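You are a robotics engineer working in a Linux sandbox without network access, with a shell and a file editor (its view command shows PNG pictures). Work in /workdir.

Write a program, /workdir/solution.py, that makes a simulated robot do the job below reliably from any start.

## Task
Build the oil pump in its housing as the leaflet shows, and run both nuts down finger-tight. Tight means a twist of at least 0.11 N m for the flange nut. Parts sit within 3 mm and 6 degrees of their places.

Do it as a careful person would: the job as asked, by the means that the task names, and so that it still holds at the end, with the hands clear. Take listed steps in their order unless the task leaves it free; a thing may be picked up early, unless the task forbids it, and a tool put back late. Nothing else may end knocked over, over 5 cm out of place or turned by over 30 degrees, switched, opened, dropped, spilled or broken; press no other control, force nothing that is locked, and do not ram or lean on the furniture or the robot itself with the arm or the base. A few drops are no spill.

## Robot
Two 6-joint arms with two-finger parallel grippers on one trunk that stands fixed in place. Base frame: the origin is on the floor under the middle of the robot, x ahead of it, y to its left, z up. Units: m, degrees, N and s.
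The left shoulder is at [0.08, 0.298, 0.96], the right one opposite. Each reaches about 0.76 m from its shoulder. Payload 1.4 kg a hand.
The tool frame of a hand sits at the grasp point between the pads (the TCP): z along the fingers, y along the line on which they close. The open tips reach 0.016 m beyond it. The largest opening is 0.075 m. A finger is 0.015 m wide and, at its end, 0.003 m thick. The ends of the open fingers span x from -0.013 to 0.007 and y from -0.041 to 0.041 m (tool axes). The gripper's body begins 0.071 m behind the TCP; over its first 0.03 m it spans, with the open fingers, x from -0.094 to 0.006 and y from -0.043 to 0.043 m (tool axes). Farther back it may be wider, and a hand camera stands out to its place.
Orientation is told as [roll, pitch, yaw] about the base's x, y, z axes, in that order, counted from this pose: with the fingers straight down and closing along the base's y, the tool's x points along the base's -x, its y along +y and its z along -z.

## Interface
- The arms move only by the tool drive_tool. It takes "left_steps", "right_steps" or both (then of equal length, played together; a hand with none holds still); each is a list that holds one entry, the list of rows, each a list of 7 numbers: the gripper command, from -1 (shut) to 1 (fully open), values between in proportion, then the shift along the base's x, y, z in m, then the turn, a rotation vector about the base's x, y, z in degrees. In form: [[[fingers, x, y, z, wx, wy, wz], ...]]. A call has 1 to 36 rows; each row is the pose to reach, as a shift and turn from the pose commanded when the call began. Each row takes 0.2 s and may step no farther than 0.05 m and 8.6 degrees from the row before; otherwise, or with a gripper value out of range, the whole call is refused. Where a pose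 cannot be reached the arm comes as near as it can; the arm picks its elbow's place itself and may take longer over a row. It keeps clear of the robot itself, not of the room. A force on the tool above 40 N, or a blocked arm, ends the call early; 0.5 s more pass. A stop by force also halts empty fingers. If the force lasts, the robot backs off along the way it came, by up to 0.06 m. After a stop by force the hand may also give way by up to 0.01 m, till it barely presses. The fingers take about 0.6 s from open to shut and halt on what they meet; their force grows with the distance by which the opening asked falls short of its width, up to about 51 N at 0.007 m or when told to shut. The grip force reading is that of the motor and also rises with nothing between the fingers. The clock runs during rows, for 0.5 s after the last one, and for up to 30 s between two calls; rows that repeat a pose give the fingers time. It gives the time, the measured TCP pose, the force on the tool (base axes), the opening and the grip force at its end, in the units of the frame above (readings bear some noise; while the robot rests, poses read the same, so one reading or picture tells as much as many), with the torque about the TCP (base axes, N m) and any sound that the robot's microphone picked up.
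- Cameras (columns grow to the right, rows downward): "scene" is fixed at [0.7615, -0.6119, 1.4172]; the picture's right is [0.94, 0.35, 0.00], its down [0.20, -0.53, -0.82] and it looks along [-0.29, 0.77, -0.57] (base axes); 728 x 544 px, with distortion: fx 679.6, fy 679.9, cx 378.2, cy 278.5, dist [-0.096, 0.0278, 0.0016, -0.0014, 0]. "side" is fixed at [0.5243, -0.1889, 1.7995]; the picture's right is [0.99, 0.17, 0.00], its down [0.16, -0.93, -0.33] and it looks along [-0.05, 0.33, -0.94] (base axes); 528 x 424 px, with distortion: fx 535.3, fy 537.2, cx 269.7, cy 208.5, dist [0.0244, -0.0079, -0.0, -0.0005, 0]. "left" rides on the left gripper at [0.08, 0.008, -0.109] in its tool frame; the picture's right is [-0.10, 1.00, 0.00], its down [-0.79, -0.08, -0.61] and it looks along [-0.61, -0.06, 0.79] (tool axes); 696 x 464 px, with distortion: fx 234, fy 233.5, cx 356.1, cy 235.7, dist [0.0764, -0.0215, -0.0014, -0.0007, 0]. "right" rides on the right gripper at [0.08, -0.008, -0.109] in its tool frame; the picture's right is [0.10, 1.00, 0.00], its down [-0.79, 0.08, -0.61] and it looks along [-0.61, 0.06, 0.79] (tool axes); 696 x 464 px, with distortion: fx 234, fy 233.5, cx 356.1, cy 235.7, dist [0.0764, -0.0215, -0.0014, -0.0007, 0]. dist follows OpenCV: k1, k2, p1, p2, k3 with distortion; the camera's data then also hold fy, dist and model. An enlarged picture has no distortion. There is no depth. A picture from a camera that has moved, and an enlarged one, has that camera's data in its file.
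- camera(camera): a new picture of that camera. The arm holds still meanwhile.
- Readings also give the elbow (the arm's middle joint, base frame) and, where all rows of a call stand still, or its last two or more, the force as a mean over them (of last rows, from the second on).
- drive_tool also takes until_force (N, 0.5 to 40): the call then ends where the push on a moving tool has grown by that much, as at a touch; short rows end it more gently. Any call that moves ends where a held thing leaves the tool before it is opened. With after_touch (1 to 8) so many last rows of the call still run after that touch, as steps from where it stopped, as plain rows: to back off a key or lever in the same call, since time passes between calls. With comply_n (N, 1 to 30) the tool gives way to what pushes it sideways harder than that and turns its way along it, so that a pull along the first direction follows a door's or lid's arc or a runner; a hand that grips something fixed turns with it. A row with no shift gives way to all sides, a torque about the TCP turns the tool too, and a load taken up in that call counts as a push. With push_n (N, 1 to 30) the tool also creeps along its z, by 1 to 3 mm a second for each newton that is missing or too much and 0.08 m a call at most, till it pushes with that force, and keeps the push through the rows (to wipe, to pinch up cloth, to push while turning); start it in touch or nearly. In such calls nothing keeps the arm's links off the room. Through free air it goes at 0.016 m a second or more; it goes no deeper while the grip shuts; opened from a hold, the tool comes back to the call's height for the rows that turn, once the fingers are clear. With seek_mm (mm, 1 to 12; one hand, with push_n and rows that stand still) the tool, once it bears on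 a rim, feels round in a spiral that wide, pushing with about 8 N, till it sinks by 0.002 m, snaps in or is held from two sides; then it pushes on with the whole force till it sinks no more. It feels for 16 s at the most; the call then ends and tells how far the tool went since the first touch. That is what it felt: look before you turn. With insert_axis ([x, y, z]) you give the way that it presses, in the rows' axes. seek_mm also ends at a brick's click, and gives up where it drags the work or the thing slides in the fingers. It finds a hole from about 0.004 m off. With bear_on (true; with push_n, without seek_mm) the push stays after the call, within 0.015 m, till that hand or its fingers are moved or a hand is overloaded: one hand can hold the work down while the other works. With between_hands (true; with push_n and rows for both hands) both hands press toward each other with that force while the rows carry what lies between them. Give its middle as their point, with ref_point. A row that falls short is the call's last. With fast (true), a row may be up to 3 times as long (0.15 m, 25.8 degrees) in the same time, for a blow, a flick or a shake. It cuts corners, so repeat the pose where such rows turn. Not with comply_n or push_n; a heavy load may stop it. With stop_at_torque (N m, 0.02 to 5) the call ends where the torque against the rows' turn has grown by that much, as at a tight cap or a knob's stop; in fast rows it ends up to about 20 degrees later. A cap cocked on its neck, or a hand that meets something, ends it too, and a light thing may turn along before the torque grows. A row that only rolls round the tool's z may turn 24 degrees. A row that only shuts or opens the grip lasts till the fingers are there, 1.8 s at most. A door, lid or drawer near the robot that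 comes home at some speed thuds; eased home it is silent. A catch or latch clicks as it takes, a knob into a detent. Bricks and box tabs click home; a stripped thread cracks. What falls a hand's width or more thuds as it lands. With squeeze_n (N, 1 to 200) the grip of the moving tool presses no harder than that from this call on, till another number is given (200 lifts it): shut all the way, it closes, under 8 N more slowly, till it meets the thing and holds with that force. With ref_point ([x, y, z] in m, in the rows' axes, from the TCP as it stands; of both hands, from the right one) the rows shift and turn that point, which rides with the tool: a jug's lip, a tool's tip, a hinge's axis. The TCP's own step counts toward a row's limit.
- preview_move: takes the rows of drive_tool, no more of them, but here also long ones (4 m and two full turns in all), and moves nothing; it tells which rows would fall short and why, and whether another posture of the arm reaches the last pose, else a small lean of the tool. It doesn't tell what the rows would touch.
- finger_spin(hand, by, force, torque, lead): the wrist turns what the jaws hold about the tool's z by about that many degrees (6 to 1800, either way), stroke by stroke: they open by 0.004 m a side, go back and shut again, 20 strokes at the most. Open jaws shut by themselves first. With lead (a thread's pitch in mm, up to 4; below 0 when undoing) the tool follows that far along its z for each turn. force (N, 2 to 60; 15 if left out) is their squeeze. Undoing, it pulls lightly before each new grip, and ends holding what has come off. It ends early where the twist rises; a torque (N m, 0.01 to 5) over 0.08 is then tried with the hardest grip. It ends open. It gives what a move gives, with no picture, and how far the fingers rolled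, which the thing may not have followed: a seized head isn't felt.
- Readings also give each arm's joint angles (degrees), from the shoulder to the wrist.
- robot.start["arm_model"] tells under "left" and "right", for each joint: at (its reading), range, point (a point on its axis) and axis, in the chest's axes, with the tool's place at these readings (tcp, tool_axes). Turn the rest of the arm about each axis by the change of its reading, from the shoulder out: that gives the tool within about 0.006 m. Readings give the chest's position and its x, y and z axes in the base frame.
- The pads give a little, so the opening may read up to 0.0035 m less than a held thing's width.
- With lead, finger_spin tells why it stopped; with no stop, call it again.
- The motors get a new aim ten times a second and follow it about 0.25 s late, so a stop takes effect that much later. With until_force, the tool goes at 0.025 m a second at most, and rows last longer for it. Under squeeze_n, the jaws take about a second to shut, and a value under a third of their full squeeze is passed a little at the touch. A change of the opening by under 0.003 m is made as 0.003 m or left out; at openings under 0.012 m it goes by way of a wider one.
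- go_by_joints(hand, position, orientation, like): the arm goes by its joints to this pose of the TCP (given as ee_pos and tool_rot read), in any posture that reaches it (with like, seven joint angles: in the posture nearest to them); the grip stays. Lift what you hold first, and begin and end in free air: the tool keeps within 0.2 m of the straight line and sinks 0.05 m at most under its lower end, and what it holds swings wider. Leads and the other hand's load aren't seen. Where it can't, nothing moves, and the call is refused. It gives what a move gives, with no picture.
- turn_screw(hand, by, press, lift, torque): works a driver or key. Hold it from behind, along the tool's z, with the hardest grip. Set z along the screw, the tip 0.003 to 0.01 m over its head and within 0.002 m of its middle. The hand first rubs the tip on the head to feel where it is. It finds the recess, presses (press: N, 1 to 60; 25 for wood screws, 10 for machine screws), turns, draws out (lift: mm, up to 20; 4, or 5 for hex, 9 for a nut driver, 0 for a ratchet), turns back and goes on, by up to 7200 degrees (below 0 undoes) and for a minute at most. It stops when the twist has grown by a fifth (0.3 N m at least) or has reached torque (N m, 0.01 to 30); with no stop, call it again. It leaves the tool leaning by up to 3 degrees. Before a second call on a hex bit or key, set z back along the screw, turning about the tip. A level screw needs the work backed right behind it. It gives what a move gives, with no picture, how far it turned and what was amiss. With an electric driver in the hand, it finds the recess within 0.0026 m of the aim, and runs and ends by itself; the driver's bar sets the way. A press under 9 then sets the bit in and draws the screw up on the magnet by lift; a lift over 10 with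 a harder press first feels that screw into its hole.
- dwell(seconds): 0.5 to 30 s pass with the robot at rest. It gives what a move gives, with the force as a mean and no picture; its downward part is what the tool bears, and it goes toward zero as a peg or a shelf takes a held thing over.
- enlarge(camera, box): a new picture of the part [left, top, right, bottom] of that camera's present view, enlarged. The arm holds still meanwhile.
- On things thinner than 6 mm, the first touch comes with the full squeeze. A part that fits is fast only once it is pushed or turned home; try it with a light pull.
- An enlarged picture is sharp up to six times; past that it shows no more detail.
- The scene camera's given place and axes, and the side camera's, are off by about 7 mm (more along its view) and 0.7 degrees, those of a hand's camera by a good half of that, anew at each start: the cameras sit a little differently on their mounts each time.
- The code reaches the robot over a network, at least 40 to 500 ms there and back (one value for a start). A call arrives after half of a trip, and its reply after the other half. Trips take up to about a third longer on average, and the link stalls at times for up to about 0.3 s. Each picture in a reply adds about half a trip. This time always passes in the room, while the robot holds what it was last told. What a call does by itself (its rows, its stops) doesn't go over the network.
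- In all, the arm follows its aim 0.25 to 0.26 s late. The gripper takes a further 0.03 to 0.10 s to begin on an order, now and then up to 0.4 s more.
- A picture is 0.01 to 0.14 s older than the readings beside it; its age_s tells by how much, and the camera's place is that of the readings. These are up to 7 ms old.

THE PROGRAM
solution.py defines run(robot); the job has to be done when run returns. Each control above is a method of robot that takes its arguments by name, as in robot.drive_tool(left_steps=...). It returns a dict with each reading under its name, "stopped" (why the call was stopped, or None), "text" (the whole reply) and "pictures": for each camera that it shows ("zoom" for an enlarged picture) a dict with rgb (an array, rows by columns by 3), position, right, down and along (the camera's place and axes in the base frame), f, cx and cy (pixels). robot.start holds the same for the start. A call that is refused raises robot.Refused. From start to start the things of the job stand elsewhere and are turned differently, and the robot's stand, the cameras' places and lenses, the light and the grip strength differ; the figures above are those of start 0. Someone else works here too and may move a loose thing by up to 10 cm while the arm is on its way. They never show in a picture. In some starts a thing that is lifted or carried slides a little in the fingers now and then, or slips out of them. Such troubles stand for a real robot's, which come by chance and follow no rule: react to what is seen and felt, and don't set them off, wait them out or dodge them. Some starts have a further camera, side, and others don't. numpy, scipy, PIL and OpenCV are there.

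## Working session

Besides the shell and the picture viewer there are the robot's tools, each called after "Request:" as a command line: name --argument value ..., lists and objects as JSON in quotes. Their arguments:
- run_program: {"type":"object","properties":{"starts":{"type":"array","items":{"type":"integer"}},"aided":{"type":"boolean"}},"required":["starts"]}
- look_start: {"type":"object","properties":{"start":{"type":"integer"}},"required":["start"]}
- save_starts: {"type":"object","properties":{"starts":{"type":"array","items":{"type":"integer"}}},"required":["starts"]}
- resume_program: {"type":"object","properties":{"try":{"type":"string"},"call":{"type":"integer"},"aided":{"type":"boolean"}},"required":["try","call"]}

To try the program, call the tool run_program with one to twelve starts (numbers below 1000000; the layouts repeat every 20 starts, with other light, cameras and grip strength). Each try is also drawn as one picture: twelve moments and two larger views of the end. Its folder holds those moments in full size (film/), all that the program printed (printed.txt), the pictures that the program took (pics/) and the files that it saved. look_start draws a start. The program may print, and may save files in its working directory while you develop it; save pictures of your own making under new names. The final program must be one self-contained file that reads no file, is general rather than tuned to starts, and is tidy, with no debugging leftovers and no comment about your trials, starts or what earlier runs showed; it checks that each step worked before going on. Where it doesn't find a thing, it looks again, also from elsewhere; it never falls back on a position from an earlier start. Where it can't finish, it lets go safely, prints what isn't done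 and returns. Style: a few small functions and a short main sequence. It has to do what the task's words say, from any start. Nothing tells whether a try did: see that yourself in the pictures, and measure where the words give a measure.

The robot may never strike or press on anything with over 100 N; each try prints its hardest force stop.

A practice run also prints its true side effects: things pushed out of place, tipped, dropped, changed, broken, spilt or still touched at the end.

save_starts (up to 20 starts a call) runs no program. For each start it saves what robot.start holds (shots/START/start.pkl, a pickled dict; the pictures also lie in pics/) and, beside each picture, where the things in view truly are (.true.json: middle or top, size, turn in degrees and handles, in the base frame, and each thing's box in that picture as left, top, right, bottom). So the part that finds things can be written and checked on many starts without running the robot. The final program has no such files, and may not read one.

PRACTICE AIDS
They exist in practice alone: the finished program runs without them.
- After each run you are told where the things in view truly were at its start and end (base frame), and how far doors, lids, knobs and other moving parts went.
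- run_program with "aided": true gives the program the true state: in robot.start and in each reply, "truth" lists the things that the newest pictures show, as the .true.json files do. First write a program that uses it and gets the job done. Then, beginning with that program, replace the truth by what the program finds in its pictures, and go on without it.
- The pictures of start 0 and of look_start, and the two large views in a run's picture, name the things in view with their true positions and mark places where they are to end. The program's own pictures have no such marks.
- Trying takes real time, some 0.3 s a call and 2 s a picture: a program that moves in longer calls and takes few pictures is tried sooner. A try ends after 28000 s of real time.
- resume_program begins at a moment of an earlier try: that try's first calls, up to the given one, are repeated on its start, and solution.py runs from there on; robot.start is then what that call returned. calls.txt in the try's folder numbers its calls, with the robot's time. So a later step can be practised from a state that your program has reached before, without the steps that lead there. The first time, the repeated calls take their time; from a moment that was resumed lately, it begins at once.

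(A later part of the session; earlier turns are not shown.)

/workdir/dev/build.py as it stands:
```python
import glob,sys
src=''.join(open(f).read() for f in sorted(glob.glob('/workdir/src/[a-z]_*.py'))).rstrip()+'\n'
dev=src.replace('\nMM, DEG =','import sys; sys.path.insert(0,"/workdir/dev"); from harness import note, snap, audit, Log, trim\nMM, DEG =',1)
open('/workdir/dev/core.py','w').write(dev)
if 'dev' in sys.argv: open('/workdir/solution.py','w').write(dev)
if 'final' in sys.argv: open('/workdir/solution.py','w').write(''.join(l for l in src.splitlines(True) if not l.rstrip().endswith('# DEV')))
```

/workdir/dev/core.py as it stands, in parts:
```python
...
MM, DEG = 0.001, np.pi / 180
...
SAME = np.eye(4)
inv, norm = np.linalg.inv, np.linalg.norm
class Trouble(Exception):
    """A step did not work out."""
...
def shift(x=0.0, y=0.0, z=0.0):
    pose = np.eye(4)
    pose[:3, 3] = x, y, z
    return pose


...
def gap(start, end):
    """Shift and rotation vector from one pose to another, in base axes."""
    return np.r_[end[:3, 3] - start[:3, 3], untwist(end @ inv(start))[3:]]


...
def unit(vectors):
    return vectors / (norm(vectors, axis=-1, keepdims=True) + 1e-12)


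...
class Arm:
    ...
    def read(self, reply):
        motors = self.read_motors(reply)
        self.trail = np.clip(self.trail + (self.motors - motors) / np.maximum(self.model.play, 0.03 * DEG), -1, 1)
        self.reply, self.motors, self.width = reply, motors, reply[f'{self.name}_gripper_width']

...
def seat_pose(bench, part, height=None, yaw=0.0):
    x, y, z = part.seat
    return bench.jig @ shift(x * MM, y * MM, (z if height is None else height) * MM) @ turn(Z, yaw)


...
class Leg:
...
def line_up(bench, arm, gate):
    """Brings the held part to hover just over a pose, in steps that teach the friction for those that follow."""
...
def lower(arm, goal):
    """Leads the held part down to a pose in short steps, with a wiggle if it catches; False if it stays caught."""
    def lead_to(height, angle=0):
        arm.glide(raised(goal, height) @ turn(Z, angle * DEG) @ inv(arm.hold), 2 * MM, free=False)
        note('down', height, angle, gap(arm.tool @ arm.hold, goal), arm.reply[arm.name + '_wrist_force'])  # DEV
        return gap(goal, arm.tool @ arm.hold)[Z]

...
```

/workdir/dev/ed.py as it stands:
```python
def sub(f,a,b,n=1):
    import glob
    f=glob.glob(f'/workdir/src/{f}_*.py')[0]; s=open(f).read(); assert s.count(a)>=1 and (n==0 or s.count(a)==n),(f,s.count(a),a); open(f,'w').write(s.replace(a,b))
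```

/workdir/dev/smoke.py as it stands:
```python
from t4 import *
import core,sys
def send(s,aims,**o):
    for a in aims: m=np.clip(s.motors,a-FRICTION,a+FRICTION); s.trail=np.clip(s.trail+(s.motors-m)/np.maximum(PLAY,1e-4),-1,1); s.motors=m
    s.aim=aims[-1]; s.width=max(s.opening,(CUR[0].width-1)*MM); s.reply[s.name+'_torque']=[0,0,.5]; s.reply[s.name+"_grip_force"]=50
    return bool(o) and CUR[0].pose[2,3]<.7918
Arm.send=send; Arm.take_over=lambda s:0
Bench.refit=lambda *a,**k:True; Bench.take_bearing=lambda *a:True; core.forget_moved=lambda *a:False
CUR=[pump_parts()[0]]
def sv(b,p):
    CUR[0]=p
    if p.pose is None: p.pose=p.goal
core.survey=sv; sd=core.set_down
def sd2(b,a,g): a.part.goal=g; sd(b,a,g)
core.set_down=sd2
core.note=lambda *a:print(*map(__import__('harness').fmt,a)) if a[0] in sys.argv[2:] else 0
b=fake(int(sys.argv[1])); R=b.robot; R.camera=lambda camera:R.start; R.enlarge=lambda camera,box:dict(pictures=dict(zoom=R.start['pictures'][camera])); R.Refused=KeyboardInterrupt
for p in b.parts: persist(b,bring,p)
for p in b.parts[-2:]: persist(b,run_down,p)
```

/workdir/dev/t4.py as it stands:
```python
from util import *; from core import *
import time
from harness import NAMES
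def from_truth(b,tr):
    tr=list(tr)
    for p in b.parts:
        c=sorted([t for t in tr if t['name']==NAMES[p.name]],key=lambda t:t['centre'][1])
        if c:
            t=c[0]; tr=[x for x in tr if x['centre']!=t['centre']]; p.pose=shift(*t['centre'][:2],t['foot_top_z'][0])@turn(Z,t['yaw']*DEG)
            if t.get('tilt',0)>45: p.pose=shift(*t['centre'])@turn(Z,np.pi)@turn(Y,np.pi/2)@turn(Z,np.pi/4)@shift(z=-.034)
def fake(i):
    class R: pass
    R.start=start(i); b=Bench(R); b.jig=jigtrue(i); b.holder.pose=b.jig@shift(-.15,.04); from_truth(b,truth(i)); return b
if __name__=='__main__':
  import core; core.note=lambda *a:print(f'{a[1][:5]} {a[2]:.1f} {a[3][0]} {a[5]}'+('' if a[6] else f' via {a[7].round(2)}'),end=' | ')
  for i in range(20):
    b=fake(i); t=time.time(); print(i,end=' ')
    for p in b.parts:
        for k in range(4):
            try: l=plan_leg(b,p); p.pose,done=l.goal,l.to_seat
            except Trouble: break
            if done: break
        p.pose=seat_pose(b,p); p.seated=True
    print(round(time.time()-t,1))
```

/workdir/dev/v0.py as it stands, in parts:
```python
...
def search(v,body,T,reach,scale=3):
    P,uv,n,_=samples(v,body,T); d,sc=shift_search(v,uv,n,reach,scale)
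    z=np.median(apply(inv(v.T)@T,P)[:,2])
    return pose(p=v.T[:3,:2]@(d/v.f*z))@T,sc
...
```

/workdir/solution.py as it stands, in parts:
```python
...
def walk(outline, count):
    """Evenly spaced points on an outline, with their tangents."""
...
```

```bash
cd /workdir/dev; ./lg 027_start534 45 78; echo ....; ./lg 027_start534 355 380; echo ....; ./lg 027_start534 598 622; echo ...; ./lg 027_start534 670 704
```

```text
[45 79] recognise 64 [0.87, 0.92] [[426.0, 54.0, 740.0], [426.0, 53.0, 740.0]]
[45 79] recognise 40 [0.39, 0.27] [[395.0, 25.0, 740.0], [436.0, 8.0, 740.0]]
[45 79] recognise 28 [0.32, 0.2] [[433.0, 43.0, 740.0], [427.0, 48.0, 740.0]]
[47 79] recognise 28 [0.93, 0.88] [[651.0, -63.0, 740.0], [651.0, -64.0, 740.0]]
[47 79] recognise 40 [0.39, 0.19] [[672.0, -93.0, 753.0], [673.0, -91.0, 753.0]]
[49 79] recognise 40 [0.8, 0.86] [[520.0, 164.0, 753.0], [518.0, 164.0, 753.0]]
[51 79] recognise 12 [0.83, 0.9] [[681.0, 36.0, 740.0], [681.0, 36.0, 740.0]]
[53 79] recognise 10 [0.46, 0.32] [[574.0, 206.0, 740.0], [568.0, 207.0, 740.0]]
[53 79] recognise 12 [0.91, 0.83] [[574.0, 207.0, 740.0], [574.0, 206.0, 740.0]]
[55 79] recognise 10 [0.91, 0.94] [[535.0, -223.0, 740.0], [536.0, -223.0, 740.0]]
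[57 79] recognise 10 [0.89, 0.97] [[414.0, -290.0, 740.0], [417.0, -288.0, 740.0]]
[57 79] plan outer rotor 3.862 right 0 42 True [ 0.53 -0.02  0.78]
[59 110] lag 0.8446
[59 110] travel right 0.84 [ 1.32 -0.88 -2.9  -0.17  0.06 -0.02]
[62 110] bearing right 0.8631 [-8.14 -2.87 -2.65  0.12  0.87 -0.41]
[63 110] refit outer rotor [0.97] [-0.06 -0.67 -0.01 -0.08  0.21 -0.22]
[64 114] lag 0.8671
[65 116] lag 0.8438
[66 118] lag 0.6519
[67 119] lag 1.0359
[68 121] lag 0.4185
[69 122] lag 0.5383
[70 124] lag 0.5136
[72 126] refit outer rotor [0.91] [ 0.25  2.36 -0.81  0.03  0.13  0.14]
[73 128] lag 0.5256
[74 130] lag 1.6593
[74 130] at grip [-6.12 -1.59 -9.05 -0.58  1.25 -0.03]
[74 130] TROUBLE the outer rotor does not get between the fingers
[75 138] lag 0.3578
[75 138] travel right 0.84 [ 0.55  1.71 -2.71  0.73  0.22 -0.11]
....
[355 613] bearing left 0.893 [ 1.43 -1.04 -0.76  0.09 -0.26  0.05]
[355 613] bearing right 0.9032 [ 1.36  2.07 -2.1   0.16 -0.13  0.11]
[355 613] plan spring 5.9764 left 342 45 True [0.55 0.02 0.78]
[357 625] lag 1.5797
[357 625] travel left 0.84 [-3.02 -0.23 -4.12  0.09  0.33  0.16]
[360 625] bearing left 0.9365 [-1.96  1.12 -4.21 -0.06  0.54 -0.12]
[361 625] refit spring [0.76] [ 2.97 -0.36 -1.9  -0.24 -0.05  0.56]
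[362 628] lag 0.7097
[363 630] lag 0.5507
[364 632] lag 0.2388
[366 634] refit spring [0.49] [ 1.14  0.1   1.46 -0.01 -0.   -0.1 ]
[367 636] lag 1.0609
[368 638] lag 0.5753
[369 639] lag 0.6705
[370 641] lag 0.592
[371 642] lag 0.8625
[372 644] lag 0.6584
[373 646] lag 0.8206
[374 647] lag 0.6505
[375 649] lag 0.8559
[376 650] lag 0.4149
[377 652] lag 0.7528
[378 654] lag 0.5193
[379 655] lag 0.441
[379 655] at grip [-3.95  2.03 -7.56  0.37  0.99  0.05]
[379 655] TROUBLE the spring does not get between the fingers
....
[599 1060] bearing right 0.652 [-5.69  4.31  1.44  0.49 -0.24  0.41]
[600 1060] refit second nut [0.97] [-3.63 -1.59  1.2  -0.31 -0.36  0.07]
[601 1064] lag 0.7831
[602 1065] lag 0.1621
[604 1067] refit second nut [0.96] [ 1.85  0.41  1.81 -0.07 -0.27 -0.02]
[605 1069] lag 1.2687
[606 1071] lag 1.209
[607 1073] lag 1.1979
[608 1074] lag 1.216
[609 1076] lag 1.1781
[610 1077] lag 1.3546
[611 1079] lag 0.6046
[612 1080] lag 1.0982
[613 1082] lag 1.3191
[614 1084] lag 1.2032
[615 1085] lag 1.3022
[616 1087] lag 1.2021
[617 1088] lag 1.2959
[618 1090] lag 1.1859
[619 1091] lag 1.2959
[620 1093] lag 1.1859
[620 1093] at grip [ 4.9   0.32  1.21 -0.17 -0.79 -0.09]
[620 1093] TROUBLE the second nut does not get between the fingers
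[621 1099] lag 0.7534
[621 1099] travel right 0.84 [-1.66  0.24 -5.65  0.34  0.85 -0.1 ]
...
[671 1175] bearing left 0.8033 [-0.06  0.03  0.02  0.    0.06 -0.04]
[671 1175] bearing right 0.7732 [ 0.07 -0.5  -0.07 -0.03  0.14  0.09]
[671 1175] refit second nut [0.88 0.84] [-0.03  0.13  0.05  0.35  0.08 -0.78]
[671 1175] hover [-0.13 -0.47 -2.8  -0.05 -0.32  0.81]
[672 1179] down 0.008 0 [-0.6  -0.44 -9.72  0.07  0.11 -0.19] [-0.2, 0.1, -1.1]
[673 1181] down 0.004 0 [ 0.35 -0.27 -6.   -0.18  0.    0.29] [-3.8, -2.9, -0.6]
[674 1183] down 0.0 0 [-0.1  -0.12 -2.64 -0.25  0.34  0.19] [0.3, 0.3, 0.1]
[676 1188] lag 0.5379
[677 1193] lag 0.4059
[677 1193] travel left 0.84 [ 1.6   0.19 -0.52 -0.09  0.09 -0.21]
[679 1197] lag 0.1415
[679 1197] travel right 0.84 [-1.13  0.47 -1.74 -0.09  0.27  0.22]
[681 1197] bearing left 0.7922 [ 0.76 -0.49  0.03  0.04  0.04 -0.08]
[681 1197] bearing right 0.8124 [-2.19 -0.69  1.72  0.01 -0.03  0.2 ]
[681 1197] refit second nut [0.99 0.91] [ 0.01 -0.05  0.31 -0.1  -0.18  0.02]
[681 1197] DONE fit the second nut
[682 1205] lag 0.9766
[682 1205] travel right 0.84 [ 1.38 -1.29 -3.84  0.65  0.39 -0.38]
[687 1206] bearing left 0.6897 [ 0.58 -1.74 -1.06 -0.06 -0.29 -0.02]
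[687 1206] bearing right 0.6907 [ 4.75  3.53 -3.6  -0.53 -0.28  0.02]
[687 1206] strokes 7.976 1 120 60 30
[689 1216] lag 0.997
[689 1216] travel right 0.84 [ 0.06  3.5   2.09  0.25 -0.1   0.41]
[690 1216] bearing right 0.3552 [-4.33  1.81  2.94 -0.61  0.51  0.07]
[690 1216] refit first nut [] [ 0.  0.  0.  0. -0. -0.]
[691 1218] lag 0.3346
[692 1220] lag 0.3032
[693 1221] lag 0.774
[694 1223] lag 0.2863
[695 1224] lag 0.4841
[696 1226] lag 0.996
[697 1228] lag 1.7704
[698 1228] bearing right 0.6912 [-3.85 -0.83  1.82 -0.23  0.24  0.02]
[698 1228] refit first nut [0.95] [-0.03  0.01 -0.12  0.    0.15  0.02]
[699 1230] lag 1.0489
[700 1232] lag 0.8814
[701 1233] TROUBLE the grip missed the first nut
[703 1238] lag 0.4282
[704 1244] lag 0.4016
[704 1244] travel right 0.84 [ 1.04 -0.26 -2.21  0.19  0.15  0.19]
```

```bash
cd /workdir/dev; ./lg 027_start502 440 570 "vote|spots|AT |lag|bearing"
```

```text
[440 696] refit second nut [0.87 0.84] [ 0.55 -0.05  0.04  0.12 -0.39 -0.33]
[448 706] refit second nut [0.91 0.79] [-0.09 -0.04  0.03  0.04  0.13  0.08]
[448 706] hover [-0.67  0.67 -2.92  0.26 -0.38 -0.02]
[452 710] refit second nut [0.91 0.79] [-0.01 -0.02  0.01 -0.03  0.05  0.02]
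[452 710] hover [ 0.23 -0.54 -2.92  0.33 -0.39 -0.18]
[453 713] down 0.008 0 [ 0.2  -0.85 -9.06 -0.04  0.08 -0.16] [-0.2, 0.3, -0.3]
[454 715] down 0.004 0 [-1.58 -0.64 -8.74 -0.2   0.42 -0.  ] [1.6, 1.1, 2.7]
[455 717] down 0.0 0 [-1.87 -0.65 -8.28 -0.3   0.57  0.01] [-5.0, -3.3, 4.4]
[456 720] down -0.002 0 [-2.03 -0.77 -8.01 -0.36  0.65  0.01] [-4.4, -3.5, 4.5]
[457 724] down -0.002 -8 [-1.46 -1.69 -7.74 -0.39  0.57  7.81] [-1.4, -1.3, 4.1]
[458 728] down -0.002 -16 [-1.57 -1.75 -7.62 -0.41  0.52 15.84] [-3.4, -2.7, 3.3]
[468 746] refit second nut [0.9  0.64] [-0.59 -0.64  0.05 -3.92  4.04 -0.39]
[468 746] hover [ 1.67 -0.81 -2.47  3.84 -4.1   0.27]
[479 760] refit second nut [0.88 0.6 ] [ 0.01  0.16  0.19  0.79 -0.82  0.12]
[479 760] hover [-1.11  1.32 -2.83 -0.68  1.15  0.34]
[482 763] refit second nut [0.94 0.67] [ 0.   -0.08  0.05 -0.15 -0.01  0.17]
[482 763] hover [ 0.31  0.44 -3.43 -0.16  0.06 -0.22]
[483 766] down 0.008 0 [ -2.96  -1.62 -10.25  -0.23   0.39   0.18] [-1.1, -1.4, -1.0]
[484 768] down 0.004 0 [-3.53 -2.7  -9.33 -0.88  1.21  0.  ] [-0.3, -0.6, 0.7]
[485 770] down 0.0 0 [-4.12 -3.49 -9.35 -0.88  1.21 -0.03] [-1.3, -1.7, 1.9]
[486 773] down -0.002 0 [-3.98 -3.59 -9.03 -0.91  1.24 -0.05] [-1.4, -2.5, 1.9]
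[487 777] down -0.002 -8 [-5.48 -3.79 -8.98 -1.34  1.44  7.84] [-5.7, -4.5, 1.4]
[488 781] down -0.002 -16 [-7.09 -4.81 -9.38 -1.46  1.63 16.27] [1.6, 0.1, 1.0]
[495 794] refit second nut [0.93 0.7 ] [-0.06  0.01 -0.04 -0.04  0.22 -0.01]
[495 794] hover [ 0.01 -0.53 -1.17  0.34 -0.09  0.05]
[496 797] down 0.008 0 [-0.84  0.89 -8.59 -0.01 -0.13  0.03] [-0.9, -1.2, 0.0]
[497 799] down 0.004 0 [-0.93 -1.21 -7.89 -0.19  0.23 -0.12] [-1.3, -3.1, 1.4]
[498 801] down 0.0 0 [-0.86 -1.53 -7.63 -0.28  0.31 -0.1 ] [-3.6, -4.1, 4.2]
[499 804] down -0.002 0 [-0.92 -1.51 -7.57 -0.45  0.54 -0.09] [-4.8, -4.2, 4.3]
[500 808] down -0.002 -8 [-1.83 -1.02 -7.38 -0.45  0.36  8.01] [-5.2, -3.4, 3.4]
[501 812] down -0.002 -16 [-1.79 -0.96 -7.47 -0.28  0.76 16.08] [-1.8, -2.4, 3.1]
[508 825] refit second nut [0.94 0.83] [-0.54 -0.57  0.14 -3.8   3.75  0.18]
[508 825] hover [ 0.62  0.52 -3.78  3.96 -3.57  0.15]
[518 838] refit second nut [0.91 0.89] [ 0.09 -0.3  -0.07  0.27 -0.44 -0.36]
[518 838] hover [-0.32  0.4  -2.31 -0.3   0.32  0.35]
[519 841] down 0.008 0 [ 0.21 -0.74 -7.98  0.07 -0.08 -0.31] [0.7, 0.2, -0.6]
[520 843] down 0.004 0 [-0.9  -1.3  -8.56 -0.36  0.42 -0.17] [1.1, -0.9, 2.0]
[521 845] down 0.0 0 [-1.02 -1.23 -8.23 -0.45  0.57 -0.15] [-2.8, -3.1, 5.2]
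[522 847] down -0.002 0 [-0.98 -1.44 -8.33 -0.43  0.64 -0.12] [-4.5, -3.1, 4.7]
[523 852] down -0.002 -8 [-1.62 -1.89 -7.98 -0.79  0.58  7.71] [-3.4, -3.7, 5.2]
[524 856] down -0.002 -16 [-1.75 -1.87 -8.6  -0.36  0.84 15.95] [-3.0, -2.2, 2.7]
[538 879] refit second nut [0.93 0.77] [-0.54  0.01  0.18 -2.1   2.94 -0.17]
[538 879] hover [ 2.42 -1.7  -2.11  1.85 -3.08 -0.25]
[546 889] refit second nut [0.96 0.79] [ 0.04 -0.1  -0.04  0.08 -0.24  0.2 ]
[546 889] hover [-0.7   0.39 -2.31 -0.27  0.52 -0.27]
[552 896] refit second nut [0.9  0.78] [ 0.05 -0.05 -0.01 -0.05  0.05  0.13]
[552 896] hover [-0.69  1.42 -1.67 -0.16  0.22  0.07]
[559 904] refit second nut [0.96 0.74] [-0.05 -0.11 -0.04 -0.17  0.09  0.05]
[559 904] hover [-0.54  0.47 -2.18 -0.15  0.21 -0.01]
[562 907] refit second nut [0.96 0.79] [-0.01 -0.    0.01  0.05  0.07 -0.15]
[562 907] hover [ 0.08 -0.28 -2.24 -0.33  0.05 -0.11]
[563 910] down 0.008 0 [ 0.44 -1.42 -9.15 -0.27  0.2  -0.18] [-0.4, -1.5, -0.1]
[564 912] down 0.004 0 [-0.94 -1.04 -8.98 -0.33  0.46  0.04] [-0.5, -0.7, 1.6]
[565 914] down 0.0 0 [-1.57 -0.42 -8.76 -0.35  0.49  0.13] [-3.3, -1.9, 4.1]
[566 916] down -0.002 0 [-1.63 -0.53 -8.59 -0.37  0.52  0.12] [-5.2, -3.4, 6.4]
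[567 920] down -0.002 -8 [-1.3  -1.54 -8.29 -0.57  1.11  7.87] [-6.9, -5.3, 4.6]
[568 925] down -0.002 -16 [-1.65 -1.61 -8.65 -0.49  0.98 16.12] [-3.9, -3.2, 4.2]
[568 925] TROUBLE the second nut does not go in
[569 930] travel left 0.84 [ 0.69  1.72  1.29  0.42 -0.54  0.02]
```

```bash
cd /workdir/dev; cat aims.py | head -40; cat replay.py | head -40
```

```text
from replay import *
def aims(run):
    """per drive call: n, arm, aims (rows x 6), motors before, motors after, kwargs"""
    C=calls(run); R=Replay(run); A={n:Arm(R,n) for n in('left','right')}; out=[]
    for i,(name,k,r) in enumerate(C):
        if isinstance(r,str): continue
        if name=='go_by_joints': a=A[k['hand']]; a.aim=a.motors; a.read(r)
        if name=='drive_tool':
            n='left' if 'left_steps' in k else 'right'; a=A[n]; P=a.nominal(a.aim); m0=a.motors
            q=np.array([solve_joints(inv(a.shoulder)@shift(*P[:3,3])@twist(np.array(s[1:])*[1,1,1,DEG,DEG,DEG])@shift(*-P[:3,3])@P) for s in k[n+'_steps'][0]])
            q0=a.aim; a.read(r); a.aim=a.motors if r['stopped'] else q[-1]; out.append((i,n,q,m0,a.motors,q0,r))
    return out
if __name__=='__main__':
    import sys
    for i,n,q,m0,m1,q0,r in aims(sys.argv[1]):
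        if int(sys.argv[2])<=i<=int(sys.argv[3]): print(i,n[0],len(q),'aim-m0',(q[-min(2,len(q))]-m0)/DEG,'moved',(m1-m0)/DEG,'aim-m1',(q[-min(2,len(q))]-m1)/DEG)
from t4 import *
import core,harness
class End(Exception): pass
def calls(run):
    f=open(f'/workdir/runs/{run}/calls.pkl','rb'); C=[]
    try:
        while 1: C.append(pickle.load(f))
    except EOFError: return C
class Replay:
    class Refused(Exception): pass
    def __init__(s,run,stop=1e9):
        s.C=calls(run); R=f'/workdir/runs/{run}/pics/'; s.n=0; s.stop=stop
        pics=sorted([f for f in glob.glob(R+'*.png') if '/000_' not in f],key=lambda f:int(f.split('/')[-1].split('_')[0])); s.pics=dict(zip([i for i,c in enumerate(s.C) if c[0] in('camera','enlarge')],pics))
        s.start=s.C[0][2]
        for c,p in s.start['pictures'].items(): p['rgb']=np.array(Image.open(R+f'000_{c}.png').convert('RGB'))
    def reply(s,n):
        r=s.C[n][2]
        return {**r,'pictures':{c:{**p,'rgb':np.array(Image.open(s.pics[n]).convert('RGB'))} for c,p in r['pictures'].items()}}
    def __getattr__(s,name):
        def call(**k):
            s.n+=1
            if s.n>s.stop or s.n>=len(s.C) or s.C[s.n][0]!=name: raise End(s.n)
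            return s.reply(s.n)
        return call
```

```bash
cd /workdir/dev; python aims.py 027_start534 58 75; echo; python aims.py 027_start534 356 380; echo; python aims.py 027_start534 596 621
```

```text
59 r 34 aim-m0 [ 58.79  63.77 -44.96 -46.8   -0.37 -22.65] moved [ 59.09  61.78 -44.79 -46.08  -0.6  -22.9 ] aim-m1 [-0.3   1.99 -0.17 -0.71  0.23  0.25]
64 r 4 aim-m0 [-0.57  0.15  1.34  1.84 -1.05 -1.23] moved [-0.26  0.02 -0.01  1.39 -0.39 -0.6 ] aim-m1 [-0.32  0.13  1.35  0.45 -0.66 -0.63]
65 r 4 aim-m0 [ 0.16  0.15  1.51 -1.25 -0.91  0.69] moved [ 0.08  0.01 -0.01 -0.02 -0.31  0.1 ] aim-m1 [ 0.08  0.14  1.52 -1.24 -0.6   0.59]
66 r 4 aim-m0 [ 0.08  0.15  1.7  -1.39  0.04  0.51] moved [-0.03 -0.01  0.17 -0.03 -0.01  0.  ] aim-m1 [ 0.12  0.16  1.53 -1.36  0.05  0.5 ]
67 r 4 aim-m0 [ 0.12  0.15  1.75 -1.55  0.77  0.71] moved [ 0.02  0.01  1.71 -0.89  0.1   0.2 ] aim-m1 [ 0.1   0.15  0.04 -0.66  0.66  0.51]
68 r 4 aim-m0 [ 0.1  -1.63 -0.1  -1.44 -0.   -0.85] moved [-0.06 -0.04  0.07 -0.41  0.01 -0.2 ] aim-m1 [ 0.16 -1.59 -0.17 -1.03 -0.02 -0.65]
69 r 4 aim-m0 [ 0.16 -1.9  -0.1  -0.15 -0.   -0.02] moved [-0.01  0.   -0.01 -0.01 -0.    0.  ] aim-m1 [ 0.17 -1.91 -0.09 -0.14 -0.   -0.03]
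70 r 4 aim-m0 [ 0.16 -2.09 -0.1  -0.15 -0.   -0.03] moved [ 0.04 -0.01  0.    0.01 -0.02  0.  ] aim-m1 [ 0.12 -2.08 -0.1  -0.16  0.02 -0.03]
71 r 8 aim-m0 [-0.29  3.18  1.97 -4.34  0.96  0.56] moved [-0.01  1.52  1.43 -3.28  0.33 -0.01] aim-m1 [-0.28  1.67  0.55 -1.06  0.64  0.57]
73 r 4 aim-m0 [ 0.13  1.82 -0.1  -2.    1.09 -0.02] moved [ 0.03  0.6   0.03 -0.47  0.38  0.  ] aim-m1 [ 0.1   1.22 -0.13 -1.53  0.7  -0.03]
74 r 4 aim-m0 [ 0.1  -0.22 -1.85  0.9  -0.66 -0.03] moved [-0.03  0.04 -2.43  0.76 -0.21  0.  ] aim-m1 [ 0.13 -0.26  0.58  0.14 -0.45 -0.03]
75 r 36 aim-m0 [-59.05 -65.39  42.11  50.68  -0.15  23.47] moved [-58.82 -63.94  41.01  50.23  -0.56  23.29] aim-m1 [-0.23 -1.45  1.1   0.45  0.41  0.18]

357 l 36 aim-m0 [-64.79  77.   -61.03 -43.94  14.61  38.79] moved [-64.54  76.13 -63.23 -42.44  14.39  38.4 ] aim-m1 [-0.25  0.87  2.2  -1.49  0.22  0.39]
362 l 4 aim-m0 [ 0.05  2.14 -0.08 -1.09  1.06  1.46] moved [ 0.06  0.86 -0.71 -0.29  0.42  0.9 ] aim-m1 [-0.01  1.28  0.63 -0.8   0.64  0.57]
363 l 4 aim-m0 [-0.01  1.68 -0.08  1.47 -0.08 -0.02] moved [ 0.01  0.44  0.55  0.94  0.   -0.1 ] aim-m1 [-0.02  1.24 -0.64  0.53 -0.08  0.08]
364 l 4 aim-m0 [-0.02 -1.7  -0.08 -1.63 -0.08  0.05] moved [ 0.01  0.01 -0.01 -1.01  0.   -0.  ] aim-m1 [-0.03 -1.71 -0.08 -0.62 -0.08  0.05]
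365 l 9 aim-m0 [-0.32  3.51 -0.83 -3.06  0.28 -0.36] moved [-0.05  2.14 -0.28 -2.04  0.09  0.  ] aim-m1 [-0.27  1.37 -0.55 -1.02  0.19 -0.36]
367 l 4 aim-m0 [ 0.02  1.61 -0.08 -0.86 -0.08 -0.6 ] moved [ 0.02  1.3  -1.06  0.03  0.    0.  ] aim-m1 [-0.    0.3   0.98 -0.89 -0.08 -0.6 ]
368 l 4 aim-m0 [-0.   -2.05 -0.08  1.41 -0.77 -0.77] moved [-0.02 -0.03 -0.53  1.34 -0.21 -0.1 ] aim-m1 [ 0.02 -2.02  0.44  0.07 -0.56 -0.67]
369 l 4 aim-m0 [ 0.02 -2.03 -0.08 -0.99  0.02 -0.79] moved [ 0.02 -0.16 -0.67 -0.13  0.01 -0.1 ] aim-m1 [ 0.   -1.87  0.59 -0.86  0.02 -0.69]
370 l 4 aim-m0 [ 0.   -0.39  1.36 -0.17  0.66 -0.02] moved [-0.01  0.05 -0.05  0.04  0.2  -0.  ] aim-m1 [ 0.01 -0.44  1.41 -0.21  0.46 -0.01]
371 l 4 aim-m0 [ 0.01 -0.39  1.54 -0.21 -0.74 -0.02] moved [-0.02 -0.01  1.39 -0.51 -0.1   0.  ] aim-m1 [ 0.02 -0.38  0.16  0.31 -0.64 -0.02]
372 l 4 aim-m0 [ 0.02 -2.2  -0.08 -0.96 -0.01  0.7 ] moved [ 0.03 -0.3   0.1  -0.8   0.01  0.1 ] aim-m1 [-0.   -1.9  -0.18 -0.16 -0.01  0.6 ]
373 l 4 aim-m0 [-0.   -0.42 -1.31  1.32 -0.01 -0.07] moved [ 0.02  0.    0.19 -0.02 -0.1  -0.  ] aim-m1 [-0.02 -0.42 -1.5   1.33  0.08 -0.07]
374 l 4 aim-m0 [-0.02 -0.42 -1.68  1.55 -0.01 -0.78] moved [-0.01 -0.07  0.11  0.24 -0.   -0.1 ] aim-m1 [-0.01 -0.34 -1.79  1.3  -0.01 -0.68]
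375 l 4 aim-m0 [-0.01 -0.42 -1.83  1.36 -0.01 -0.01] moved [ 0.01  0.07 -1.28  0.89  0.    0.1 ] aim-m1 [-0.02 -0.48 -0.54  0.48 -0.01 -0.11]
376 l 4 aim-m0 [-0.02 -0.42  1.51 -0.92 -0.01 -0.8 ] moved [-0.01 -0.02  0.27 -0.03 -0.   -0.3 ] aim-m1 [-0.01 -0.4   1.24 -0.9  -0.01 -0.51]
377 l 4 aim-m0 [-0.01 -0.42  1.49 -1.06 -0.01  0.79] moved [ 0.02 -0.07 -0.29 -0.21  0.01  0.2 ] aim-m1 [-0.03 -0.34  1.78 -0.85 -0.01  0.59]
378 l 4 aim-m0 [-0.03 -0.42  2.13 -1.02 -0.01 -0.04] moved [-0.04  0.01  0.39 -0.01 -0.01  0.  ] aim-m1 [ 0.01 -0.42  1.74 -1.   -0.   -0.04]
379 l 4 aim-m0 [ 0.01 -0.42  1.94 -1.11 -0.01 -0.04] moved [ 0.01 -0.34  0.12 -0.66  0.   -0.  ] aim-m1 [ 0.   -0.07  1.82 -0.46 -0.01 -0.04]
380 l 19 aim-m0 [ 20.71 -30.75  19.96  20.    -5.3  -12.85] moved [ 23.81 -33.12  22.69  20.29  -5.1  -13.8 ] aim-m1 [-3.1   2.37 -2.72 -0.3  -0.2   0.95]

596 r 24 aim-m0 [ 41.69  19.98  38.07 -71.87 -13.84 -41.68] moved [ 41.65  18.83  37.43 -70.4  -13.68 -41.4 ] aim-m1 [ 0.04  1.15  0.64 -1.47 -0.16 -0.28]
601 r 4 aim-m0 [ 1.07 -2.79  2.43 -2.34 -1.06 -0.85] moved [ 0.56 -1.29  0.98 -0.52 -0.42 -0.19] aim-m1 [ 0.51 -1.5   1.45 -1.82 -0.64 -0.66]
602 r 4 aim-m0 [ 0.02 -0.16 -0.11  1.85 -0.59 -0.72] moved [ 0.03  0.   -0.04  1.1   0.01 -0.2 ] aim-m1 [-0.01 -0.16 -0.07  0.75 -0.61 -0.52]
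603 r 8 aim-m0 [-0.41  4.92  2.42 -7.63 -0.36  0.57] moved [-0.08  3.58  1.77 -5.54 -0.04  0.01] aim-m1 [-0.33  1.34  0.65 -2.09 -0.33  0.56]
605 r 4 aim-m0 [ 0.09  1.31 -0.11 -2.89 -0.7   0.52] moved [-0.01  0.    0.03 -0.08 -0.05  0.09] aim-m1 [ 0.1   1.31 -0.13 -2.81 -0.65  0.43]
606 r 4 aim-m0 [ 0.09 -0.13 -0.11 -2.91  0.03  0.56] moved [ 0.   -0.02  0.    0.01 -0.    0.  ] aim-m1 [ 0.09 -0.12 -0.11 -2.92  0.03  0.56]
607 r 4 aim-m0 [ 0.09  1.37 -0.11 -3.04  0.03  0.64] moved [-0.04  0.03  0.06 -0.13 -0.02  0.  ] aim-m1 [ 0.13  1.34 -0.16 -2.9   0.05  0.63]
608 r 4 aim-m0 [ 0.09 -0.11 -0.11 -2.92  0.66  0.59] moved [-0.05 -0.04  0.02  0.    0.13 -0.01] aim-m1 [ 0.15 -0.07 -0.13 -2.92  0.54  0.59]
609 r 4 aim-m0 [ 0.09 -0.11 -0.11 -2.92  0.62  0.64] moved [ 0.14 -0.08  0.05 -0.03 -0.03  0.01] aim-m1 [-0.05 -0.03 -0.15 -2.88  0.66  0.63]
610 r 4 aim-m0 [ 0.02  1.47 -0.11 -3.08  0.02  0.79] moved [-0.13  0.03  0.01 -0.02  0.09  0.2 ] aim-m1 [ 0.15  1.43 -0.12 -3.06 -0.07  0.58]
611 r 4 aim-m0 [ 0.09  1.67 -1.89 -0.42 -0.   -0.72] moved [-0.01  0.1  -0.21  0.29 -0.   -0.2 ] aim-m1 [ 0.1   1.58 -1.68 -0.72  0.   -0.52]
612 r 4 aim-m0 [ 0.09 -0.02 -0.21 -2.91 -0.    0.06] moved [-0.04 -0.04  0.08 -0.11  0.03  0.09] aim-m1 [ 0.14  0.03 -0.28 -2.8  -0.03 -0.04]
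613 r 4 aim-m0 [ 0.09  1.6  -0.21 -3.03  0.66  0.  ] moved [ 0.05  0.02 -0.   -0.01 -0.02  0.01] aim-m1 [ 0.04  1.58 -0.2  -3.03  0.69 -0.  ]
614 r 4 aim-m0 [ 0.04  0.01 -0.21 -2.91  0.73  0.  ] moved [-0.06 -0.02 -0.01 -0.    0.12 -0.  ] aim-m1 [ 0.11  0.02 -0.2  -2.91  0.61  0.01]
615 r 4 aim-m0 [ 0.09  1.65 -0.21 -3.01  0.01  0.36] moved [ 0.01  0.01  0.01  0.   -0.09 -0.  ] aim-m1 [ 0.08  1.63 -0.21 -3.01  0.1   0.36]
616 r 4 aim-m0 [ 0.08  0.03 -0.21 -2.91  0.71  0.01] moved [ 0.01 -0.01 -0.01 -0.    0.01 -0.  ] aim-m1 [ 0.07  0.04 -0.2  -2.91  0.7   0.01]
617 r 4 aim-m0 [ 0.07  1.7  -0.21 -3.01  0.05  0.01] moved [-0.    0.02 -0.   -0.01  0.   -0.  ] aim-m1 [ 0.07  1.68 -0.2  -3.    0.05  0.01]
618 r 4 aim-m0 [ 0.07  0.05 -0.21 -2.89  0.72  0.01] moved [ 0.   -0.02  0.    0.01 -0.    0.  ] aim-m1 [ 0.07  0.07 -0.21 -2.9   0.72  0.01]
619 r 4 aim-m0 [ 0.07  1.74 -0.21 -3.01  0.06  0.01] moved [-0.01  0.02 -0.   -0.01 -0.01  0.  ] aim-m1 [ 0.08  1.72 -0.2  -3.    0.06  0.01]
620 r 4 aim-m0 [ 0.08  0.08 -0.21 -2.89  0.75  0.01] moved [ 0.   -0.02  0.    0.01 -0.    0.  ] aim-m1 [ 0.08  0.1  -0.21 -2.9   0.75  0.01]
621 r 26 aim-m0 [-42.26 -22.63 -41.26  76.29  15.18  42.16] moved [-41.84 -21.5  -40.74  75.76  14.73  41.49] aim-m1 [-0.41 -1.13 -0.52  0.53  0.45  0.67]
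```

```bash
cd /workdir/dev; cat > /tmp/catch.py <<'E'
import sys,glob,re,numpy as np
np.set_printoptions(precision=1,suppress=True)
tot={};pairs=[]
for f in sorted(glob.glob('/workdir/runs/0[12]*/log.txt')):
    if int(f.split('/')[-2][:3])<17: continue
    prev=None;part=None;tries=[]
    def flush():
        global tries
        for i,t in enumerate(tries):
            tot.setdefault(part,[]).append((t['fail'],np.hypot(*t['first'][:2])))
        if any(t['fail'] for t in tries):
            print(f.split('/')[-2],part,*[('F' if t['fail'] else 'ok')+str(t['first'][:2])+(str(t['last'][:2]) if t['fail'] else '') for t in tries])
            for a,b in zip(tries,tries[1:]):
                if a['fail']: pairs.append(b['first'][:2]@a['last'][:2]/np.hypot(*a['last'][:2]))
        tries=[]
    for l in open(f):
        w=l.split('] ',1)[-1]
        if w.startswith('plan '):
            flush(); part=re.match(r'plan ([a-z ]+?) [\di]',w).group(1)
        if w.startswith('down'):
            v=np.array([float(x) for x in re.search(r'\[(.*?)\]',w).group(1).split()])
            if prev=='hover': tries.append(dict(first=v,fail=False,n=0))
            t=tries[-1]; t['last']=v; t['ang']=w.split()[2]; t['h']=float(w.split()[1]); t['n']+= t['ang']!='0'
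        if w.startswith(('hover','TROUBLE')) and prev=='down' and tries and tries[-1]['n']>=2 and -tries[-1]['last'][2]>tries[-1]['h']*1e3+5.2: tries[-1]['fail']=True
        if w.startswith(('down','hover','DONE')): prev=w.split()[0]
    flush()
print(np.mean(pairs),np.median(pairs),len(pairs))
for p,v in tot.items():
    v=np.array(v); print(p,len(v),v[:,0].sum(),[ (int(((v[:,1]>=a)&(v[:,1]<b)).sum()),int(v[(v[:,1]>=a)&(v[:,1]<b),0].sum())) for a,b in ((0,.7),(.7,1.4),(1.4,2.1),(2.1,9))])
E
python /tmp/catch.py | cut -c1-200; cp /tmp/catch.py .
```

```text
017_start25 plunger F[-0.5  0.1][-0.3 -0.7] ok[-0.   0.3]
017_start32 plunger F[-3.1 -1.8][-4.7  3. ] F[-2.2 -2.6][-0.9 -1.5] ok[-0.2 -2.4]
017_start32 second nut F[-2.8  0.6][-7.   2.7] ok[-1.7 -2.1]
017_start34 spring F[-1.7  1.4][-1.3  1.1] F[0.7 0.5][-1.1  0.7] ok[-0.5  1.5]
017_start36 spring F[ 0.2 -0.1][-2.9 -4.2] ok[1.3 0.7]
017_start36 first nut F[-1.1 -1.6][-7.3 -2.1] F[-1.1 -0.7][-1. -1.] ok[ 0.2 -0.8]
018_start112 spring F[0.3 1. ][-6.4  5.1] ok[ 0.1 -1.3]
018_start112 first nut F[-1.8  2.6][-6.2  7. ] ok[0.  1.1]
018_start114 spring F[ 0.7 -1.4][-1.8  0.1] F[-1.1 -1.4][-1.6 -0.3] ok[-0.6  0.7]
018_start114 first nut F[-2.2 -1.2][-8.9 -1.5] ok[-1.  -1.3]
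018_start118 second nut F[-0.2  0.1][0.8 0.8] ok[ 0.4 -0.1]
018_start32 first nut F[ 0.3 -0.3][-6.2  6.7] ok[-0.2 -1.3]
018_start35 plunger F[-0.6  0. ][-0.3 -0.6] ok[ 0.6 -0.7]
019_start111 first nut F[-1.3  0.5][-6.1  6.3] F[0.5 1.1][-0.7  0.6] ok[ 0.5 -0.6]
019_start112 spring F[-1.3  0.8][-6.2  2.6] F[-2.1 -0.3][-2.  -0.3] ok[-0.2  0.8]
019_start32 first nut F[ 0.1 -0.1][1.2 0. ] ok[-0.1  0.5]
023_start322 plunger F[-0.1  0.6][-2.6  1.8] F[-0.  -0.2][-3.2  1.6] ok[ 0.1 -0.1]
023_start322 first nut F[-1.8 -1.4][-6.3 -2.8] ok[-1.  -0.9]
023_start338 second nut F[-2. -1.][-5.3 -3.9] ok[-0.5 -0.2]
024_start405 plunger F[-2.9 -1.5][-7.3 -3.9] ok[-0.8 -1.5]
024_start408 spring F[-1.   0.8][-1.   0.5] F[-0.4 -1.5][-1.3 -1.4] ok[0.3 0.6]
024_start411 plunger F[-0.2 -0.7][-5.7  3. ] ok[ 0.4 -0.7]
024_start412 first nut F[1.4 2.2][-3.1  6.7] ok[ 0.1 -0.2]
024_start418 second nut F[-2.6 -0. ][-5.2  5.9] ok[0.1 1. ]
024_start419 first nut F[-1.3  0.8][-5.1  7.1] F[-3.3  1.8][-5.7  5.7] F[-3.1  2.6][-5.3  4.6] ok[-1.2  0.5]
025_start400 first nut F[0.1 1.2][-5.8  4.1] ok[0.  0.3]
026_start502 plunger F[-3.2  1.7][-6.1  4.8] F[-3.2  1.9][-5.4  4.5] F[-4.1  2.2][-5.3  5.6] F[-3.8  3.5][-5.5  4.7] F[-3.   1.9][-6.6  4.9]
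026_start502 first nut F[-1.1 -1. ][-7.4 -1.6] ok[-1.2 -0.7]
026_start503 spring F[-1.6 -1.4][-8.9 -3.5] F[-2.9 -1.4][-1.6  0.4] F[ 0.5 -0. ][-1.6  0.3] ok[-0.   1.2]
026_start503 second nut F[-1.4 -0.9][-9.3 -2.7] ok[ 0.3 -0.3]
026_start504 spring F[-2.7  1.9][-3.   2.3] F[-1.5  1.4][-2.8  2.7] F[-2.2  0.1][-2.4  3.2] F[-3.1  2. ][-2.2  3. ] F[-3.8  1.5][-2.5  3.3]
026_start513 plunger F[ 0.3 -0.1][-6.4 -3.6] ok[0.2 0.2]
026_start515 plunger F[-2.3 -0.8][-5.8 -2.9] ok[-0.1  0.5]
026_start515 second nut F[-2.3 -2. ][-7.1 -3.9] F[-1.5 -0.4][-7.5 -3.8] ok[-0.2  0.6]
027_start502 second nut F[ 0.2 -0.8][-1.6 -1.8] F[-3.  -1.6][-7.1 -4.8] F[-0.8  0.9][-1.8 -1. ] F[ 0.2 -0.7][-1.8 -1.9] F[ 0.4 -1.4][-1.6 -1.6]
027_start502 second nut F[-1.2 -0.8][-0.9 -2. ] ok[-0.7 -0.3]
027_start504 spring F[-0.1  0.6][-1.9  1.1] ok[-0.1 -0.6]
027_start525 first nut F[-0.5 -1.2][-7.  -2.5] ok[-1.1 -0.2]
027_start530 second nut F[-2.9 -1.2][-8.7 -3.6] ok[-0.4 -1.1]
027_start532 first nut F[-0.9  0.5][ 1.1 -0.2] ok[-0.9 -1. ]
027_start532 second nut F[-2.5  0.9][-8.7  4.1] ok[-0.3 -0.2]
027_start534 first nut F[-1.7 -1.4][-0.2 -2.2] ok[-0.4  0.1]
0.9007813012043049 0.502061657405133 64
outer rotor 80 0.0 [(35, 0), (33, 0), (6, 0), (6, 0)]
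inner rotor 83 0.0 [(18, 0), (53, 0), (10, 0), (2, 0)]
plunger 84 15.0 [(41, 5), (25, 1), (8, 0), (10, 9)]
spring 86 19.0 [(24, 3), (34, 3), (22, 7), (6, 6)]
cover 134 0.0 [(40, 0), (66, 0), (20, 0), (8, 0)]
first nut 84 18.0 [(27, 2), (39, 5), (10, 4), (8, 7)]
second nut 81 15.0 [(33, 1), (32, 3), (8, 4), (8, 7)]
```

```bash
cd /workdir/dev; python - <<'E'
import re
s=open('catch.py').read()
s=s.replace("t=tries[-1]; t['last']=v;","t=tries[-1]; t['last']=v; t.setdefault('all',[]).append(np.hypot(*v[:2]));")
s=s.replace("tot.setdefault(part,[]).append((t['fail'],np.hypot(*t['first'][:2])))","tot.setdefault(part,[]).append((t['fail'],np.hypot(*t['first'][:2]),max(t['all']),*t['first'][:2]));\n            if not t['fail'] and max(t['all'])>3.5: print('OKBIG',f.split('/')[-2],part,np.array(t['all']))")
s=s.replace("print(f.split('/')[-2],part,*[","0 and print(f.split('/')[-2],part,*[")
s+="    ok=v[v[:,0]==0]; print('   max lateral ok',np.percentile(ok[:,2],[50,90,99,100]),'mean first',v[:,3:].mean(0).round(2).tolist(),np.median(v[:,3:],0).round(2).tolist())\n"
exec(s)
E
```

```text
OKBIG 017_start20 spring [1.  0.9 0.4 0.4 4.3]
OKBIG 018_start32 outer rotor [3.8 0.7 0.9]
0.9007813012043049 0.502061657405133 64
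outer rotor 80 0.0 [(35, 0), (33, 0), (6, 0), (6, 0)]
   max lateral ok [0.8 1.6 3.5 3.8] mean first [0.66, -0.17] [0.52, -0.2]
inner rotor 83 0.0 [(18, 0), (53, 0), (10, 0), (2, 0)]
   max lateral ok [1.3 1.8 2.2 2.5] mean first [0.59, 0.05] [0.62, 0.08]
plunger 84 15.0 [(41, 5), (25, 1), (8, 0), (10, 9)]
   max lateral ok [0.8 1.5 2.  2.4] mean first [-0.22, -0.01] [0.01, 0.02]
spring 86 19.0 [(24, 3), (34, 3), (22, 7), (6, 6)]
   max lateral ok [1.1 1.8 3.1 4.3] mean first [-0.12, -0.13] [0.08, -0.14]
cover 134 0.0 [(40, 0), (66, 0), (20, 0), (8, 0)]
   max lateral ok [1.2 1.9 2.7 2.9] mean first [0.69, 0.27] [0.66, 0.32]
first nut 84 18.0 [(27, 2), (39, 5), (10, 4), (8, 7)]
   max lateral ok [1.  1.8 2.9 3.1] mean first [-0.25, 0.06] [-0.1, 0.1]
second nut 81 15.0 [(33, 1), (32, 3), (8, 4), (8, 7)]
   max lateral ok [0.8 1.4 2.  2.7] mean first [-0.19, -0.1] [0.01, -0.05]
```

```bash
cd /workdir/dev; cat > /tmp/e.py <<'E'
from ed import sub
sub('i','''        return gap(goal, arm.tool @ arm.hold)[Z]

    for height in np.arange(0, gap(goal, arm.tool @ arm.hold)[Z] - 2 * MM, 4 * MM)[::-1]:
        if lead_to(height) > height + (3.2 if height == 0 else 6) * MM:
            wiggles = (0, 2, -2, 0) if arm.part.keyed else (0, -8, -16)
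            if all(lead_to(height - 2 * MM, angle) > height + 3.2 * MM for angle in wiggles):
                return False
    return True
''','''        return gap(goal, arm.carried)[Z]

    wiggles = (0, 2, -2, 0) if arm.part.keyed else (0, -8, -16)
    for height in np.arange(0, gap(goal, arm.carried)[Z] - 2 * MM, 4 * MM)[::-1]:
        caught = lead_to(height) > height + (3.2 if height == 0 else 6) * MM
        skidded = norm(gap(goal, arm.carried)[:2]) > 5 * MM
        if skidded or caught and all(lead_to(height - 2 * MM, angle) > height + 3.2 * MM for angle in wiggles):
            return False
    return True


def pass_gate(bench, arm, gate, goal):
    """Leads the held part through one pose down to another; after a miss it aims a little the other way."""
    allowance = SAME
    for _ in range(5):
        line_up(bench, arm, allowance @ gate)
        if lower(arm, allowance @ goal):
            return
        allowance = shift(*0.5 * MM * unit(gap(arm.carried, goal)[:2]))
    raise Trouble(f'the {arm.part.name} does not go in')
''')
sub('i','''        for _ in range(5):
            line_up(bench, arm, seat_pose(bench, part, gate, yaw))
            if lower(arm, seat_pose(bench, part, depth, yaw)):
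                break
        else:
            raise Trouble(f'the {part.name} does not go in')
''','''        pass_gate(bench, arm, seat_pose(bench, part, gate, yaw), seat_pose(bench, part, depth, yaw))
''')
sub('i','arm.tool @ arm.hold','arm.carried',0)
sub('d','''    @property
    def holds(self):''','''    @property
    def carried(self):
        """The pose of the part in the hand."""
        return self.tool @ self.hold

    @property
    def holds(self):''')
E
PYTHONPATH=.:$PYTHONPATH python /tmp/e.py; python build.py; python smoke.py 12 TROUBLE | tail; ./lg 027_start515 318 345 "vote|spots|AT |bearing"
```

```text
[319 544] refit cover [0.91 0.85] [-0.05  0.14 -0.05 -0.06  0.05 -0.03]
[319 544] hover [ 0.88 -0.61 -2.22  0.14 -0.16 -0.4 ]
[320 547] lag 0.2947
[321 548] lag 0.9851
[322 550] lag 0.3218
[323 551] lag 0.3192
[324 553] lag 0.4
[325 554] lag 0.8185
[327 554] refit cover [0.92 0.83] [ 0.03 -0.04  0.14  0.21  0.22 -1.57]
[327 554] hover [ 0.28  0.52 -3.02  0.23 -0.5   1.32]
[328 558] down 0.008 0 [ 0.83  0.99 -5.35  0.29 -0.28  0.04] [-2.4, 0.2, -2.4]
[329 560] down 0.004 0 [ 0.6   0.93 -3.16  0.27 -0.22 -0.04] [-6.9, -1.8, -2.0]
[330 562] down 0.0 0 [ 0.7   1.01  1.74  0.26 -0.19 -0.  ] [-5.1, -0.5, -1.7]
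[331 563] lag 0.6461
[332 565] lag 1.2564
[333 567] lag 0.3755
[334 568] lag 0.5193
[335 570] lag 0.656
[336 572] lag 1.0915
[337 574] lag 0.9707
[338 575] lag 0.121
[339 577] lag 0.2196
[340 578] lag 0.1259
[342 578] refit cover [0.91 0.85] [ 0.31  0.26  0.    0.04  0.66 -7.93]
[342 578] TROUBLE the cover has slid too far in the fingers
[343 585] lag 0.4793
[343 585] travel left 0.84 [ 0.44 -0.89 -1.12 -0.36  0.49  0.02]
```

```bash
cd /workdir/dev; python build.py final; cd ..; grep -nE "note\(|snap\(|audit\(|Log\(|trim\(|DEV|harness|open\(|import " solution.py; wc solution.py; awk 'length>120' solution.py; python -m pyflakes solution.py 2>&1 | head; python - <<'E'
import ast,re,collections
src=open('/workdir/solution.py').read(); t=ast.parse(src)
words=collections.Counter(re.findall(r'[A-Za-z_]\w*',src))
for n in ast.walk(t):
    if isinstance(n,(ast.FunctionDef,ast.ClassDef)) and words[n.name]<2: print('unused',n.name)
    if isinstance(n,ast.FunctionDef):
        st={x.id for x in ast.walk(n) if isinstance(x,ast.Name) and isinstance(x.ctx,ast.Store)}|{a.arg for a in n.args.args}
        ld={x.id for x in ast.walk(n) if isinstance(x,ast.Name) and isinstance(x.ctx,ast.Load)}
        if st-ld-{'_','self'}: print(n.name,'unused locals',st-ld-{'_','self'})
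        if n.end_lineno-n.lineno>22: print('long',n.name,n.end_lineno-n.lineno)
for n in t.body:
    if isinstance(n,ast.Assign):
        for x in ast.walk(n.targets[0]):
            if isinstance(x,ast.Name) and words[x.id]<2: print('unused const',x.id)
E
```

```text
7:import itertools
8:from dataclasses import dataclass
10:import cv2
11:import numpy as np
12:from scipy import ndimage
13:from scipy.spatial import ConvexHull, cKDTree
14:from scipy.spatial.transform import Rotation
 1664 10107 79278 solution.py
python3.13: No module named pyflakes
long fit_edges 31
unused run
long __init__ 24
edges unused locals {'eye'}
hides unused locals {'eye'}
edges unused locals {'eye'}
```

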